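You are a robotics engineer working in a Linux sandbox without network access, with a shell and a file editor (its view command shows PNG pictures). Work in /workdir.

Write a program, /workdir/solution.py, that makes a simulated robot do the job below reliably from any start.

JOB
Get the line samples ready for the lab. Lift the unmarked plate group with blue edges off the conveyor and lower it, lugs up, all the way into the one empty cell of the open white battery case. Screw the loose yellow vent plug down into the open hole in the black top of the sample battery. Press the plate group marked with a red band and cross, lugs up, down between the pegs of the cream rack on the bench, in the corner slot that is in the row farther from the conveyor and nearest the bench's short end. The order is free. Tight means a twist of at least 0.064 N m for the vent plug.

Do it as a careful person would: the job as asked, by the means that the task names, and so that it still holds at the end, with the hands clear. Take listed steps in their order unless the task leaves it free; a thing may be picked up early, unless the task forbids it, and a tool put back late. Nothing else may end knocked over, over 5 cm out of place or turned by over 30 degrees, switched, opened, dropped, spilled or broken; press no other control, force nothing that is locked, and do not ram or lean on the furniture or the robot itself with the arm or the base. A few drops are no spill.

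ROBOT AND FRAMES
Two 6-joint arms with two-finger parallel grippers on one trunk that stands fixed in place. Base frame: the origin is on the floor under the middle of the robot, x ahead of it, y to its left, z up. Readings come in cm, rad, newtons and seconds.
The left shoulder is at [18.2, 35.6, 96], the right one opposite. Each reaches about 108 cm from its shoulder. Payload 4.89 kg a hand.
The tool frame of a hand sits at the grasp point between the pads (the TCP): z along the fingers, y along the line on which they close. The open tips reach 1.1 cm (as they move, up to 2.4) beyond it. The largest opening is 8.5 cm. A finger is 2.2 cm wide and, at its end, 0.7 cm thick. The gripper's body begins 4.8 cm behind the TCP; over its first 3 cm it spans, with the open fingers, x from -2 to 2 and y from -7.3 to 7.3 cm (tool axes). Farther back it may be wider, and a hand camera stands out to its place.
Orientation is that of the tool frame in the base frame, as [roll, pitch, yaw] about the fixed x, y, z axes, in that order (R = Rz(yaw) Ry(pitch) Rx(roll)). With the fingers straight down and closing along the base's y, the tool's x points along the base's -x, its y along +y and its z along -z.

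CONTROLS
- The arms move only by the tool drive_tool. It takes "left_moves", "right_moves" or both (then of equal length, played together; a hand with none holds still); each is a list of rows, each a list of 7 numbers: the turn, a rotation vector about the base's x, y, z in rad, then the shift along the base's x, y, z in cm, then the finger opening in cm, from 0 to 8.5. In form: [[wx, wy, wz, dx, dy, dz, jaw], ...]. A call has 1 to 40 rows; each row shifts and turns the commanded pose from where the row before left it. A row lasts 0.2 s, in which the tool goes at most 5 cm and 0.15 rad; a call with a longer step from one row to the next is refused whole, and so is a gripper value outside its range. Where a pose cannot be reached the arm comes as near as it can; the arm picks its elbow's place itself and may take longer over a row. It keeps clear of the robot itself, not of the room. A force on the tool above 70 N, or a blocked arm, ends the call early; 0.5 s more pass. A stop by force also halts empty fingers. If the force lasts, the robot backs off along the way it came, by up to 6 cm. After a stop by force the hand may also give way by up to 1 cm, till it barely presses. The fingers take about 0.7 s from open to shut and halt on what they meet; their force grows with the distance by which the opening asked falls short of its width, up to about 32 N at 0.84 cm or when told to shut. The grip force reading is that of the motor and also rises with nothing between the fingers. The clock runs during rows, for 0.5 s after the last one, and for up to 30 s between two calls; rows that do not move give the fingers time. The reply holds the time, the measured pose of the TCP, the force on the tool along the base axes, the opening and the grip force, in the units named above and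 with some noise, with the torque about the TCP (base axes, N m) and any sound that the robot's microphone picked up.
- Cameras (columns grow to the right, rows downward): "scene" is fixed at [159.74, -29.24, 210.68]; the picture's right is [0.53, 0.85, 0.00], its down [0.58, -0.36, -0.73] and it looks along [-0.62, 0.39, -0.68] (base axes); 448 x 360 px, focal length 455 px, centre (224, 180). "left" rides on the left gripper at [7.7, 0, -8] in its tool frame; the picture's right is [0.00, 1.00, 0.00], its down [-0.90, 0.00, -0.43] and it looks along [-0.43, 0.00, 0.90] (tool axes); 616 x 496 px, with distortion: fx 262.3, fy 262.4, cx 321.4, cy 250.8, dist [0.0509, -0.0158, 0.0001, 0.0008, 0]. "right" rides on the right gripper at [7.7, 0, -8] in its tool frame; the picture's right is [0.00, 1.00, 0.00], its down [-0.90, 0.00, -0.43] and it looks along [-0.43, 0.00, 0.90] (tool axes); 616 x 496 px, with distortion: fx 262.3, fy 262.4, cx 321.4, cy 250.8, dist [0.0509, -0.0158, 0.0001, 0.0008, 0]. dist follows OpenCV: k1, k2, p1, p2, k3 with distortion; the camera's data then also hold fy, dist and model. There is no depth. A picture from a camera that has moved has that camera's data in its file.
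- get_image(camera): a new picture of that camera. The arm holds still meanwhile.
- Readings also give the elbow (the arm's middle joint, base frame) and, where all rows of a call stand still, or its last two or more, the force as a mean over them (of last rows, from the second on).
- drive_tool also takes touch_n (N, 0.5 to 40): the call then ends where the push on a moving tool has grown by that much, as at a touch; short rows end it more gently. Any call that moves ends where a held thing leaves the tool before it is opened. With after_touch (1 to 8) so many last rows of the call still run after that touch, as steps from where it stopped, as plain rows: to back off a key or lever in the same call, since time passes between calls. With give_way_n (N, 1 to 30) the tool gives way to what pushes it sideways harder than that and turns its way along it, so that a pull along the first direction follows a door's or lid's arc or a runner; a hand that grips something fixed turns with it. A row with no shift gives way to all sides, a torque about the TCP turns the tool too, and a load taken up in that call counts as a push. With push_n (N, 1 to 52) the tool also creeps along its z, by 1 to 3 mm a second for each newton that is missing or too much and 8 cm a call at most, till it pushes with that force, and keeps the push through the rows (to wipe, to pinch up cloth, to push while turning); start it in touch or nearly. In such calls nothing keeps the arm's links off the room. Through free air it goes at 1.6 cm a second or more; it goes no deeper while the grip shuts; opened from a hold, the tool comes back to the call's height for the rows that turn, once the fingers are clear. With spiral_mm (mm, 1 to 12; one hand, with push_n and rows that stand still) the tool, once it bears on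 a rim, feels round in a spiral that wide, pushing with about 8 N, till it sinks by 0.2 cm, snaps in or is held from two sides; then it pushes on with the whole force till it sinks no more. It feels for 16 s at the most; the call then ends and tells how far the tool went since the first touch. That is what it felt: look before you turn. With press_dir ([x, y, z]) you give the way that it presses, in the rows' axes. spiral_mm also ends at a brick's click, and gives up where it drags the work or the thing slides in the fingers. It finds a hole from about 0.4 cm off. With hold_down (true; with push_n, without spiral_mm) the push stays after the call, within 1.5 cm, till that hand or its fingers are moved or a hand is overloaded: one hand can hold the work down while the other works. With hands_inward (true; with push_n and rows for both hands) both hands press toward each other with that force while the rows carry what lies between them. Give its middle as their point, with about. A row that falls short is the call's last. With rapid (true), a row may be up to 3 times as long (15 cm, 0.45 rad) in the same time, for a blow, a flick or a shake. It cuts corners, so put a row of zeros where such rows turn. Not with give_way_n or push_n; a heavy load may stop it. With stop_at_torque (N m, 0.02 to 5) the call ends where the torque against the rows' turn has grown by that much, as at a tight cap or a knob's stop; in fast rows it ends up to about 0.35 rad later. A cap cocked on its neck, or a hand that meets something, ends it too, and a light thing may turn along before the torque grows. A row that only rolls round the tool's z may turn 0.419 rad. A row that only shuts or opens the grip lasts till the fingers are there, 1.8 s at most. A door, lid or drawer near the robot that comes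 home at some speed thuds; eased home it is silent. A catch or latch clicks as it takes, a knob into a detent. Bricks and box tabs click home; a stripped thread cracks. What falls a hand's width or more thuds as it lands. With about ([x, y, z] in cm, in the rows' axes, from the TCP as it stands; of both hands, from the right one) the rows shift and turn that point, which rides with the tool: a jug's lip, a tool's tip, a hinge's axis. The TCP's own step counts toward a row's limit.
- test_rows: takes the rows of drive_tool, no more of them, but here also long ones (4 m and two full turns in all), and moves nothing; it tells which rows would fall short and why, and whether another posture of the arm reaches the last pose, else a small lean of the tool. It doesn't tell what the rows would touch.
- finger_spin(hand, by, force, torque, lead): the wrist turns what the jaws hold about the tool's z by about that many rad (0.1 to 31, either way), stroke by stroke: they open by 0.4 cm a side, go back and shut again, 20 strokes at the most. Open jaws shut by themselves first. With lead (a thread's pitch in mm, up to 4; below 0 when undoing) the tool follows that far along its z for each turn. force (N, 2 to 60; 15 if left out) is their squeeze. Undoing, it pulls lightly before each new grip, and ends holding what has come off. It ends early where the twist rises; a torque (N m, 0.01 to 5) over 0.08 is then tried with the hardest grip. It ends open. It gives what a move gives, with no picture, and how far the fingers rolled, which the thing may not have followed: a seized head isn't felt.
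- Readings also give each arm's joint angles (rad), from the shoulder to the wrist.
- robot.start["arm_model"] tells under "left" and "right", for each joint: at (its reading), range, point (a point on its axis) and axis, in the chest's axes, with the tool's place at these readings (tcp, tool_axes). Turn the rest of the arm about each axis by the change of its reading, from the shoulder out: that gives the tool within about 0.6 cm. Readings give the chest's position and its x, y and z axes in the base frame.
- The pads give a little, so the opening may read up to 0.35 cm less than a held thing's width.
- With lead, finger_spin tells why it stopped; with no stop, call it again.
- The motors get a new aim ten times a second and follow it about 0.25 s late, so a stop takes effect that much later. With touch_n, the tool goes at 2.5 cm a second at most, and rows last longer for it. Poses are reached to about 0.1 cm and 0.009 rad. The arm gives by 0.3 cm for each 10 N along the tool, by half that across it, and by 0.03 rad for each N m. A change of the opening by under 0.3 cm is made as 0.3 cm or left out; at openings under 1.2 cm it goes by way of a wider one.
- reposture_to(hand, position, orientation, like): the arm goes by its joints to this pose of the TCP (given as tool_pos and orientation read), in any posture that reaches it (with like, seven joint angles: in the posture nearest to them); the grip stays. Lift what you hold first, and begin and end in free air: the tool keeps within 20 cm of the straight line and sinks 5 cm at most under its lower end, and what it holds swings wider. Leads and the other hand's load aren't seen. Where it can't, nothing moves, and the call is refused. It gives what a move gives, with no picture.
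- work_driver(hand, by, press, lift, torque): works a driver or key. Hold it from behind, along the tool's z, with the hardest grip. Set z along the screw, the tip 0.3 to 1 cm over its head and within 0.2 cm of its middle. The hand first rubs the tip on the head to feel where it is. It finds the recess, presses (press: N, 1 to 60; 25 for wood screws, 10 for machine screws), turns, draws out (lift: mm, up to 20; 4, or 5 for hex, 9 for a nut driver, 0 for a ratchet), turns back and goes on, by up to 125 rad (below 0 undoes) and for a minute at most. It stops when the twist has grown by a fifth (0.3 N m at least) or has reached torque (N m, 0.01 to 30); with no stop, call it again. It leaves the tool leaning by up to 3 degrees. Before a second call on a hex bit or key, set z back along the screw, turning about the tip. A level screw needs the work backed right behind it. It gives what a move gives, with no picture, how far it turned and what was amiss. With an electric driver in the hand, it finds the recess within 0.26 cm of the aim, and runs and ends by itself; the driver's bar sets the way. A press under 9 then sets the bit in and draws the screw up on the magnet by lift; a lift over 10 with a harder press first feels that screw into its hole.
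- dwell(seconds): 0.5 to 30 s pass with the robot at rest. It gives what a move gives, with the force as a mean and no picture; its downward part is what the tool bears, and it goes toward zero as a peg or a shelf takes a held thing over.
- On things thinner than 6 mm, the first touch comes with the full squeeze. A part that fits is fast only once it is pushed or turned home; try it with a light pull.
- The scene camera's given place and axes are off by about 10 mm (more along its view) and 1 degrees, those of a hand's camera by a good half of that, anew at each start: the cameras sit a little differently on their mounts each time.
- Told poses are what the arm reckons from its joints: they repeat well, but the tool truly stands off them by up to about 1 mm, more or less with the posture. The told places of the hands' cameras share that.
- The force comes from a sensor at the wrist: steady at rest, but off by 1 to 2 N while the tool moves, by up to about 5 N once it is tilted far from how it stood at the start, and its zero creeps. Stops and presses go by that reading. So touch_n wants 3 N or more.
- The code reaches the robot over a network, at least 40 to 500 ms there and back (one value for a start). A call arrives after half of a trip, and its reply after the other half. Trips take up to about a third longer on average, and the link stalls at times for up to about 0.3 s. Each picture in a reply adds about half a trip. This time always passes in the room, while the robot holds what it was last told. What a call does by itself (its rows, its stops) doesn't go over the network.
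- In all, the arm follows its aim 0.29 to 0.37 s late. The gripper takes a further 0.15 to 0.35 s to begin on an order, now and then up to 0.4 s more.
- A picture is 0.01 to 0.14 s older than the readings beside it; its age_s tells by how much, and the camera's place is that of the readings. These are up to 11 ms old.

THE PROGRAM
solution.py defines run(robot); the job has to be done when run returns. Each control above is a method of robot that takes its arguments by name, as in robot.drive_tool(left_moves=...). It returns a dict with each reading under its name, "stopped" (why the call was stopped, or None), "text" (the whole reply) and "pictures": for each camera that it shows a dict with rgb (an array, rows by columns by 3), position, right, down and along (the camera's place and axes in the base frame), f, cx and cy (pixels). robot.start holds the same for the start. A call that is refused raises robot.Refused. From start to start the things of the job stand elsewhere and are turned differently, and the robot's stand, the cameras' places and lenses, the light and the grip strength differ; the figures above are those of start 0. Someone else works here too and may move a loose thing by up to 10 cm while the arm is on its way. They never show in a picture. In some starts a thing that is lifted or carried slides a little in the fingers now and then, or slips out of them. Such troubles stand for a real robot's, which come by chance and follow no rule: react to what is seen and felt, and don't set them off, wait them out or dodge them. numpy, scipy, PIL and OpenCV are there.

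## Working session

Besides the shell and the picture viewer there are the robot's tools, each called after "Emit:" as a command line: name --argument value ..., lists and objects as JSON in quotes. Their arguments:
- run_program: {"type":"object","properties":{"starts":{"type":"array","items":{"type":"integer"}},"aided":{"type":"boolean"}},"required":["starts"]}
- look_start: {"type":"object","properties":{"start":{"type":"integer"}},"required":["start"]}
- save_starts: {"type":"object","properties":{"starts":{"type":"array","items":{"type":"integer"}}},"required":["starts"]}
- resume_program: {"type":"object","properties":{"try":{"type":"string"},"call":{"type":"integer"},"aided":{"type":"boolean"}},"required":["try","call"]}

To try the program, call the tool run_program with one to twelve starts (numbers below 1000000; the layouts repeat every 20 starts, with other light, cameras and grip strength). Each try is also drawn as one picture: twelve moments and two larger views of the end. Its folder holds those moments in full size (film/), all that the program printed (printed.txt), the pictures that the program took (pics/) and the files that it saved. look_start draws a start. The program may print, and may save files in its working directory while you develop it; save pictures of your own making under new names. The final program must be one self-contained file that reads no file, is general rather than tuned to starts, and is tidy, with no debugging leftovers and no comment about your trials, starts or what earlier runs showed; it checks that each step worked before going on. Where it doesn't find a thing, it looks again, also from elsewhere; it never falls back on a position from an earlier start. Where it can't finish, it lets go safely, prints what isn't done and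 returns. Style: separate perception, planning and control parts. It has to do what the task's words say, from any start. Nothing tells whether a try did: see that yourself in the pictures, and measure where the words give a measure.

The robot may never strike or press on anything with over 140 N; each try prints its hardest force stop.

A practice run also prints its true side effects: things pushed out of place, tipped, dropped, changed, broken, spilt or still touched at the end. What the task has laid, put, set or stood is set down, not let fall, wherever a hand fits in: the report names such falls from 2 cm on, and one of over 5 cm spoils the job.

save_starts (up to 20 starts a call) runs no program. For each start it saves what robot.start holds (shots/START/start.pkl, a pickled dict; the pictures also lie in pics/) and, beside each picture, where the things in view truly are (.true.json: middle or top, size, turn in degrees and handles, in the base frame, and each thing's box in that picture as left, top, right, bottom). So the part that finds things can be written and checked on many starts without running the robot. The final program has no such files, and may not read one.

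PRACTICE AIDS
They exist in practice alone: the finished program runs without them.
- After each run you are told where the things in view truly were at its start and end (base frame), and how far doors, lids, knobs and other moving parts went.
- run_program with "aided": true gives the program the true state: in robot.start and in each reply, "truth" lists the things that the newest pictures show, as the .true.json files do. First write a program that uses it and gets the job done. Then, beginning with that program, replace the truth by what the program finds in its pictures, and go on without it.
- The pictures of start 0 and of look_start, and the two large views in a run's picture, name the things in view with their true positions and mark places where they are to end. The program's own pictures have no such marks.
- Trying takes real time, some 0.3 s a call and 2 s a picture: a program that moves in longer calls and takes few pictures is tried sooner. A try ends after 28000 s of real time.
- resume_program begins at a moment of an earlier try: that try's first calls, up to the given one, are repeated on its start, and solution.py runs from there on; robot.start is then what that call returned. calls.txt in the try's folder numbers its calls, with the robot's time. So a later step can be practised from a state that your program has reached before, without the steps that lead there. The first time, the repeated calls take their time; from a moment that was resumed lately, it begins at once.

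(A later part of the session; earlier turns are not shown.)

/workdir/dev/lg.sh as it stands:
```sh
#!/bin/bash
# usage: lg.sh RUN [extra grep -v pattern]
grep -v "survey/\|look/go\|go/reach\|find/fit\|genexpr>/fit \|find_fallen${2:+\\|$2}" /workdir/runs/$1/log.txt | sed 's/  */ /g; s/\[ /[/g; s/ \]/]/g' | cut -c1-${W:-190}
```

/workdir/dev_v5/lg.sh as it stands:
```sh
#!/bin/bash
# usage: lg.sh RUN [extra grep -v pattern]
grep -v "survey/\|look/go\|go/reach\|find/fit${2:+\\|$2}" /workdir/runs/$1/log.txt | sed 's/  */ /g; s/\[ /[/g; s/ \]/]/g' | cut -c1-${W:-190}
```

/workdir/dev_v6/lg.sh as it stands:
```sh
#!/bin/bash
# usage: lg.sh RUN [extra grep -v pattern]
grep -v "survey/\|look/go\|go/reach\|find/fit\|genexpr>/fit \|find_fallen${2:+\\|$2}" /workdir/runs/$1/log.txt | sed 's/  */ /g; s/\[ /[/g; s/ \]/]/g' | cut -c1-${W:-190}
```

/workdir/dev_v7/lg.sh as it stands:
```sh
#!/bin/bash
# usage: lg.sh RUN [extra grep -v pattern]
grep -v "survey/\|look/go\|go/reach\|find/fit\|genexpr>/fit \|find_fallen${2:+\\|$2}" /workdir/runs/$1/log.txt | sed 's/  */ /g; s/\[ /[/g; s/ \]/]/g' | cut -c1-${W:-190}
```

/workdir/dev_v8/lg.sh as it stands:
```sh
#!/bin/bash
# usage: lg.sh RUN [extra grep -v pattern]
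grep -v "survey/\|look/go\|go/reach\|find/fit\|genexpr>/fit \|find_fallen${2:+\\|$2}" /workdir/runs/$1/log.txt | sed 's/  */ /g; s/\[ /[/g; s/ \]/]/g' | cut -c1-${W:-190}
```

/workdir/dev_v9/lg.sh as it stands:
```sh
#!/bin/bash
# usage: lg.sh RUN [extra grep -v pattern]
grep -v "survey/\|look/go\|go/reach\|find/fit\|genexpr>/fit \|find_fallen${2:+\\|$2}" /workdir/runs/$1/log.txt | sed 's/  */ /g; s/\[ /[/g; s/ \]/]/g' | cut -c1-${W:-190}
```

```bash
cd /workdir; W=230 dev/lg.sh 046_start172 | grep -n "" | sed -n '55,140p'
```

```text
55: fit measure_hold/fit_held [26, 27, 28] [85.03 -6.59 99.1] 44.8 pitch 4.7 moved [-2.05 -0.14 0.36] 0.17/0.00/692 
56: fit measure_hold/fit_held [26, 27, 28] [84.93 -6.53 97.79] 44.8 pitch 1.5 moved [-2.05 -0.02 0.17] 0.24/0.02/659 
57: fit measure_hold/fit_held [26, 27, 28] [84.89 -6.49 95.14] 44.8 pitch 0.9 moved [-2.02 0.03 -1.46] 0.40/0.32/706 
58: fit measure_hold/fit_held [26, 27, 28] [84.94 -6.52 94.84] 44.8 pitch 0.6 moved [-2.03 -0.03 -0.75] 0.46/0.26/710 
59: fit measure_hold/fit_held [26, 27, 28] [92.47 0.82 102.23] 45.0 pitch -39.4 moved [0.77 -0.13 -0.73] 0.04/0.00/669 
60: fit measure_hold/fit_held [26, 27, 28] [90.17 -1.65 101.1] 44.8 pitch -20.5 moved [0.05 -0.26 0.36] 0.11/0.00/703 
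61: fit measure_hold/fit_held [26, 27, 28] [88.34 -2.98 100.03] 44.8 pitch -8.1 moved [0.23 0.08 0.16] 0.11/0.00/736 
62: fit measure_hold/fit_held [26, 27, 28] [84.96 -6.66 99.65] 44.8 pitch 5.3 moved [0.57 -0.14 -0.25] 0.15/0.00/687 
63: fit measure_hold/fit_held [26, 27, 28] [83.7 -7.68 100.67] 44.7 pitch 25.3 moved [1.39 0.02 0.35] 0.13/0.00/728 
64: fit measure_hold/fit_held [26, 27, 28] [83. -8.34 100.38] 44.6 pitch 30.2 moved [3.37 0.04 -0.48] 0.12/0.00/719 
65:#101 231 r press_in/reach/move [87.63 -3.55 114.05] 45/20.5 F [0.5 0.9 -0.2] T [-0.11 0.06 0.] g 0.0 24.0 stopped in row 4 (right hand): the held thing left the tool; the commanded pose is now the
66:PRINT Trying to press the red-marked plate group into the rack: the right hand stopped in row 4 (right hand): the held thing left the tool; the commanded pose is now the measured one.
67:#102 233 r recover/grip [87.64 -3.55 114.03] 45/20.4 F [0.3 1. -0.6] T [-0.13 0.02 -0.01] g 0.0 26.6 
68:#103 235 r recover/let_go/grip [87.64 -3.55 114.03] 45/20.4 F [0.1 0.9 -0.6] T [-0.11 0. -0.01] g 7.04 0.0 
69:#104 237 r let_go/back_off/move [87.61 -3.6 115.39] 45/20.9 F [-0.4 1.1 -0.6] T [-0.14 -0.06 -0.03] g 7.04 0.0 
70:#105 239 r recover/move [83.75 -7.48 122.41] 45/21.0 F [0.2 1.6 -0.6] T [-0.19 0.02 -0.03] g 7.04 0.1 
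71: fit refit/fit [46, 47] [87.28 -3.93 96.89] -149.4 pitch 2.7 moved [-1.8 2.55 0.71] 0.44/0.39/264 
72: fit refit/fit [60, 61] [87.37 -4.08 96.99] 24.5 pitch 2.3 moved [0.23 -0.19 -0.04] 0.59/0.47/292 
73:PRINT Trying to press the red-marked plate group into the rack: no grip reaches the red-marked plate group as it stands or lies.
74:#172 466 r recover/grip [88.96 -13.3 111.72] 1/20.1 F [0.2 1.1 0.] T [-0.13 0.04 -0.02] g 8.53 0.0 
75:#173 468 r recover/let_go/grip [88.96 -13.3 111.73] 1/20.1 F [0.3 1.4 -0.2] T [-0.18 0.04 -0.03] g 7.04 0.0 
76: fit refit/fit [62, 63] [72.51 10.13 90.] 45.1 pitch -0.0 moved [0.04 0.04 0.] 0.84/0.59/532 
77: fit refit/fit [64, 65] [111.06 50.61 92.] 44.9 pitch -0.0 moved [-0.08 -0.01 0.] 0.81/0.80/298 
78: fit confirm/fit [66] [110.87 50.42 92.] 44.7 pitch -0.0 moved [-0.27 -0. 0.] 0.88/0.84/149 
79:#185 490 l take/meets/shift [107.15 46.78 104.34] 45/55.7 F [-0.1 1.1 1.3] T [-0.21 0.15 -0.12] g 7.04 0.1 {'touch_n': 6} 
80:#186 492 l shift/take/grip [107.16 46.75 104.34] 45/55.7 F [1.3 0.2 1.9] T [-0.15 0.1 -0.18] g 3.81 40.9 
81:#187 496 l prepare/shift/move [103.39 42.95 104.65] 45/46.1 F [3.6 4.3 2.3] T [-0.11 -0.09 -0.12] g 3.81 41.1 {'touch_n': 30} 
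82:#188 498 l shift/let_go/grip [103.35 42.87 104.35] 45/45.6 F [0.6 1.7 1.3] T [-0.25 0.17 -0.09] g 7.07 0.0 
83:#189 499 l let_go/back_off/move [103.31 43. 109.66] 45/45.6 F [0.6 1.2 0.3] T [-0.14 0.1 -0.08] g 7.07 0.0 
84: fit refit/fit [67, 68] [107.11 46.66 92.] 44.4 pitch -0.0 moved [-0.24 -0.01 0.] 0.81/0.74/298 
85: fit confirm/fit [69] [106.99 46.6 92.] 44.9 pitch -0.0 moved [-0.13 0.05 0.] 0.82/0.76/116 
86:#196 508 l take/meets/shift [106.38 45.89 104.71] 44/49.8 F [0. 1.2 1.1] T [-0.2 0.12 -0.11] g 7.07 0.0 {'touch_n': 6} 
87:#197 510 l work/take/grip [106.37 45.91 104.72] 44/49.8 F [0.1 1.2 1.5] T [-0.21 0.14 -0.09] g 3.81 40.5 
88:#198 518 l work/lift/move [98.46 38.29 122.69] 44/50.0 F [0.1 1.8 -11.4] T [-0.32 0.19 -0.17] g 3.81 39.8 
89: fit line_up/fit_held [70, 71, 72] [74.23 11.71 109.01] -44.7 pitch -0.6 moved [-0.01 0.1 -0.97] 0.61/0.54/334 
90: fit line_up/fit_held [70, 71, 72] [74.23 11.71 109.01] -44.7 pitch -0.6 moved [-0. 0.1 0.03] 0.61/0.54/334 
91: fit line_up/fit_held [70, 71, 72] [74.23 11.71 109.01] -44.7 pitch -0.6 moved [0.01 0.1 1.03] 0.61/0.54/334 
92: fit line_up/fit_held [70, 71, 72] [74.27 11.67 107.05] -44.7 pitch -0.9 moved [0.05 0.1 0.07] 0.45/0.37/333 
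93: fit line_up/fit_held [70, 71, 72] [74.3 11.64 105.75] -44.7 pitch -1.2 moved [0.09 0.1 -0.24] 0.40/0.32/336 
94: fit line_up/fit_held [70, 71, 72] [80.06 6.29 113.39] -44.6 pitch -28.4 moved [-0.52 0.34 -0.38] 0.18/0.13/352 
95: fit line_up/fit_held [70, 71, 72] [78.66 7.64 111.35] -44.7 pitch -14.7 moved [0. 0.32 -0.65] 0.20/0.15/357 
96: fit line_up/fit_held [70, 71, 72] [74.27 11.67 109.02] -44.7 pitch -0.9 moved [-3.02 0.1 -1.56] 0.60/0.53/344 
97: fit line_up/fit_held [70, 71, 72] [74.13 11.81 109.08] -44.7 pitch 0.9 moved [2.98 0.1 -0.97] 0.53/0.46/361 
98: fit line_up/fit_held [70, 71, 72] [72.88 13.07 109.76] -44.7 pitch 14.7 moved [4.33 0.12 -0.08] 0.24/0.16/327 
99: fit line_up/fit_held [70, 71, 72] [70.57 15.31 111.29] -44.7 pitch 32.1 moved [3.69 0.08 1.03] 0.19/0.17/333 
100: fit confirm/fit [70, 71] [72.4 9.96 90.] 44.9 pitch -0.0 moved [-0.2 -0.05 0.] 0.88/0.84/315 
101:#205 530 l enter/reach/move [73.25 12.18 122.69] -45/49.5 F [-1.6 -1.5 -11.5] T [0.3 0.08 0.28] g 3.81 40.0 
102:#206 535 l enter/meets/shift [73.29 12.21 117.71] -45/49.6 F [-1.6 -1.6 -11.2] T [0.34 0.07 0.3] g 3.81 39.8 {'touch_n': 3.5} 
103:#207 539 l work/meets/shift [73.25 12.21 108.93] -45/49.6 F [-0.7 0. -10.4] T [0.32 -0.04 0.44] g 3.81 39.8 {'touch_n': 10} 
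104:#209 545 r feel_top/meets/shift [76.66 8. 113.26] 45/19.9 F [0. 1.5 -0.3] T [-0.19 0.02 -0.01] g 0.0 30.4 {'touch_n': 3} TOUCH
105:#210 546 r feel_top/meets/shift [76.71 7.99 113.06] 45/19.8 F [-0.1 1.4 -1.] T [-0.16 -0.03 -0.02] g 0.0 33.0 {'touch_n': 3} TOUCH
106:#211 548 r feel_top/meets/shift [76.7 8.02 112.86] 45/19.8 F [0. 1.2 -0.1] T [-0.19 -0.07 -0.04] g 0.0 32.9 {'touch_n': 3} TOUCH
107:#212 549 r feel_top/meets/shift [76.7 8.04 112.7] 45/19.8 F [-0.4 1. -0.7] T [-0.08 -0.07 -0.01] g 0.0 32.6 {'touch_n': 3} TOUCH
108:#213 551 r feel_top/meets/shift [76.69 8.03 112.65] 45/19.9 F [0. 1. 0.5] T [-0.11 -0.04 0.] g 0.0 32.7 {'touch_n': 3} TOUCH
109:#214 553 r take_lug/feel_top/shift [76.73 8.09 115.09] 45/19.9 F [-0.4 1.4 -1.1] T [-0.15 -0.09 -0.05] g 0.0 32.8 
110:#215 554 r take_lug/reach/move [76.7 8.16 113.59] 45/20.4 F [-0.2 1.4 -1.] T [-0.15 -0.05 -0.02] g 2.99 0.0 
111:#216 556 r take_lug/meets/shift [76.8 8.04 111.57] 45/20.4 F [0.3 1.4 -1.] T [-0.16 -0.01 -0.01] g 2.99 0.0 {'touch_n': 5} 
112:#217 558 r hand_over/take_lug/grip [76.79 8.07 111.55] 45/20.3 F [0.6 -0.1 0.3] T [-0.12 0. -0.05] g 1.19 40.9 
113:#218 560 l hand_over/let_go/grip [73.3 12.27 108.28] -45/48.9 F [-2.5 -2. 0.9] T [0.26 -0.11 0.39] g 5.58 0.0 
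114:#219 562 l let_go/back_off/move [69.05 16.51 113.52] -45/48.9 F [-1.6 -2. 0.3] T [0.23 -0.08 0.31] g 5.58 0.1 
115:#220 563 r work/hand_over/shift [76.59 8.27 110.13] 45/20.2 F [-1.1 2.3 -7.4] T [-0.31 -0.17 0.04] g 1.19 41.4 
116:#221 566 r work/hand_over/shift [76.62 8.26 107.14] 45/20.7 F [0.3 2.8 9.1] T [-0.2 0.08 0.03] g 1.19 41.1 {'touch_n': 14} 
117:#222 569 r hand_over/free_second_hand/grip [76.5 8.39 107.16] 45/20.6 F [-3.1 3.7 -1.2] T [-0.16 0. 0.] g 1.63 0.1 
118:#223 570 r hand_over/free_second_hand/shift [76.57 8.17 110.37] 45/20.2 F [-0.3 1.4 -1.5] T [-0.14 -0.1 -0.03] g 1.67 0.0 
119: fit refit/fit [73, 74] [72.54 10.16 90.] 45.1 pitch -0.0 moved [0.04 -0. 0.] 0.81/0.54/521 
120:#232 596 r feel_top/meets/shift [77. 8.45 108.17] 45/15.4 F [0.1 1.3 0.4] T [-0.11 -0.01 0.01] g 0.0 32.1 {'touch_n': 10} TOUCH
121:#233 598 r feel_top/meets/shift [77. 8.44 108.17] 45/15.2 F [0.4 0.7 0.5] T [-0.11 0.02 0.04] g 0.0 30.9 {'touch_n': 10} TOUCH
122:#234 599 r check/feel_top/shift [77.01 8.46 110.62] 45/15.2 F [0. 0.8 -0.9] T [-0.11 -0.03 0.] g 0.0 32.3 
123: fit refit/fit [75, 76] [87.4 -4.04 96.98] 24.7 pitch 1.7 moved [0.04 -0.01 -0.03] 0.58/0.46/290 
124:PRINT Trying to press the red-marked plate group into the rack: no grip reaches the red-marked plate group as it stands or lies.
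125:#239 612 r recover/grip [89.11 -14. 111.73] 19/19.8 F [0.5 1.4 -0.5] T [-0.2 0.05 -0.02] g 0.0 33.0 
126:#240 614 r recover/let_go/grip [89.11 -14. 111.72] 19/19.8 F [0.3 1.5 -0.7] T [-0.2 0.01 -0.03] g 7.0 0.2 
127: fit refit/fit [77, 78] [87.4 -4.04 96.94] 24.7 pitch 1.7 moved [-0. -0.04 -0.] 0.59/0.47/307 
128:PRINT Trying to press the red-marked plate group into the rack: no grip reaches the red-marked plate group as it stands or lies.
129:#245 627 r recover/grip [89.23 -14.01 111.6] 19/19.5 F [0. 1.2 -0.2] T [-0.18 0. -0.02] g 7.0 0.1 
130:#246 628 r recover/let_go/grip [89.23 -14. 111.6] 19/19.5 F [-0.1 1.2 -0.3] T [-0.17 -0.03 -0.02] g 7.0 0.0 
131:PRINT Not done: press the red-marked plate group into the rack.
```

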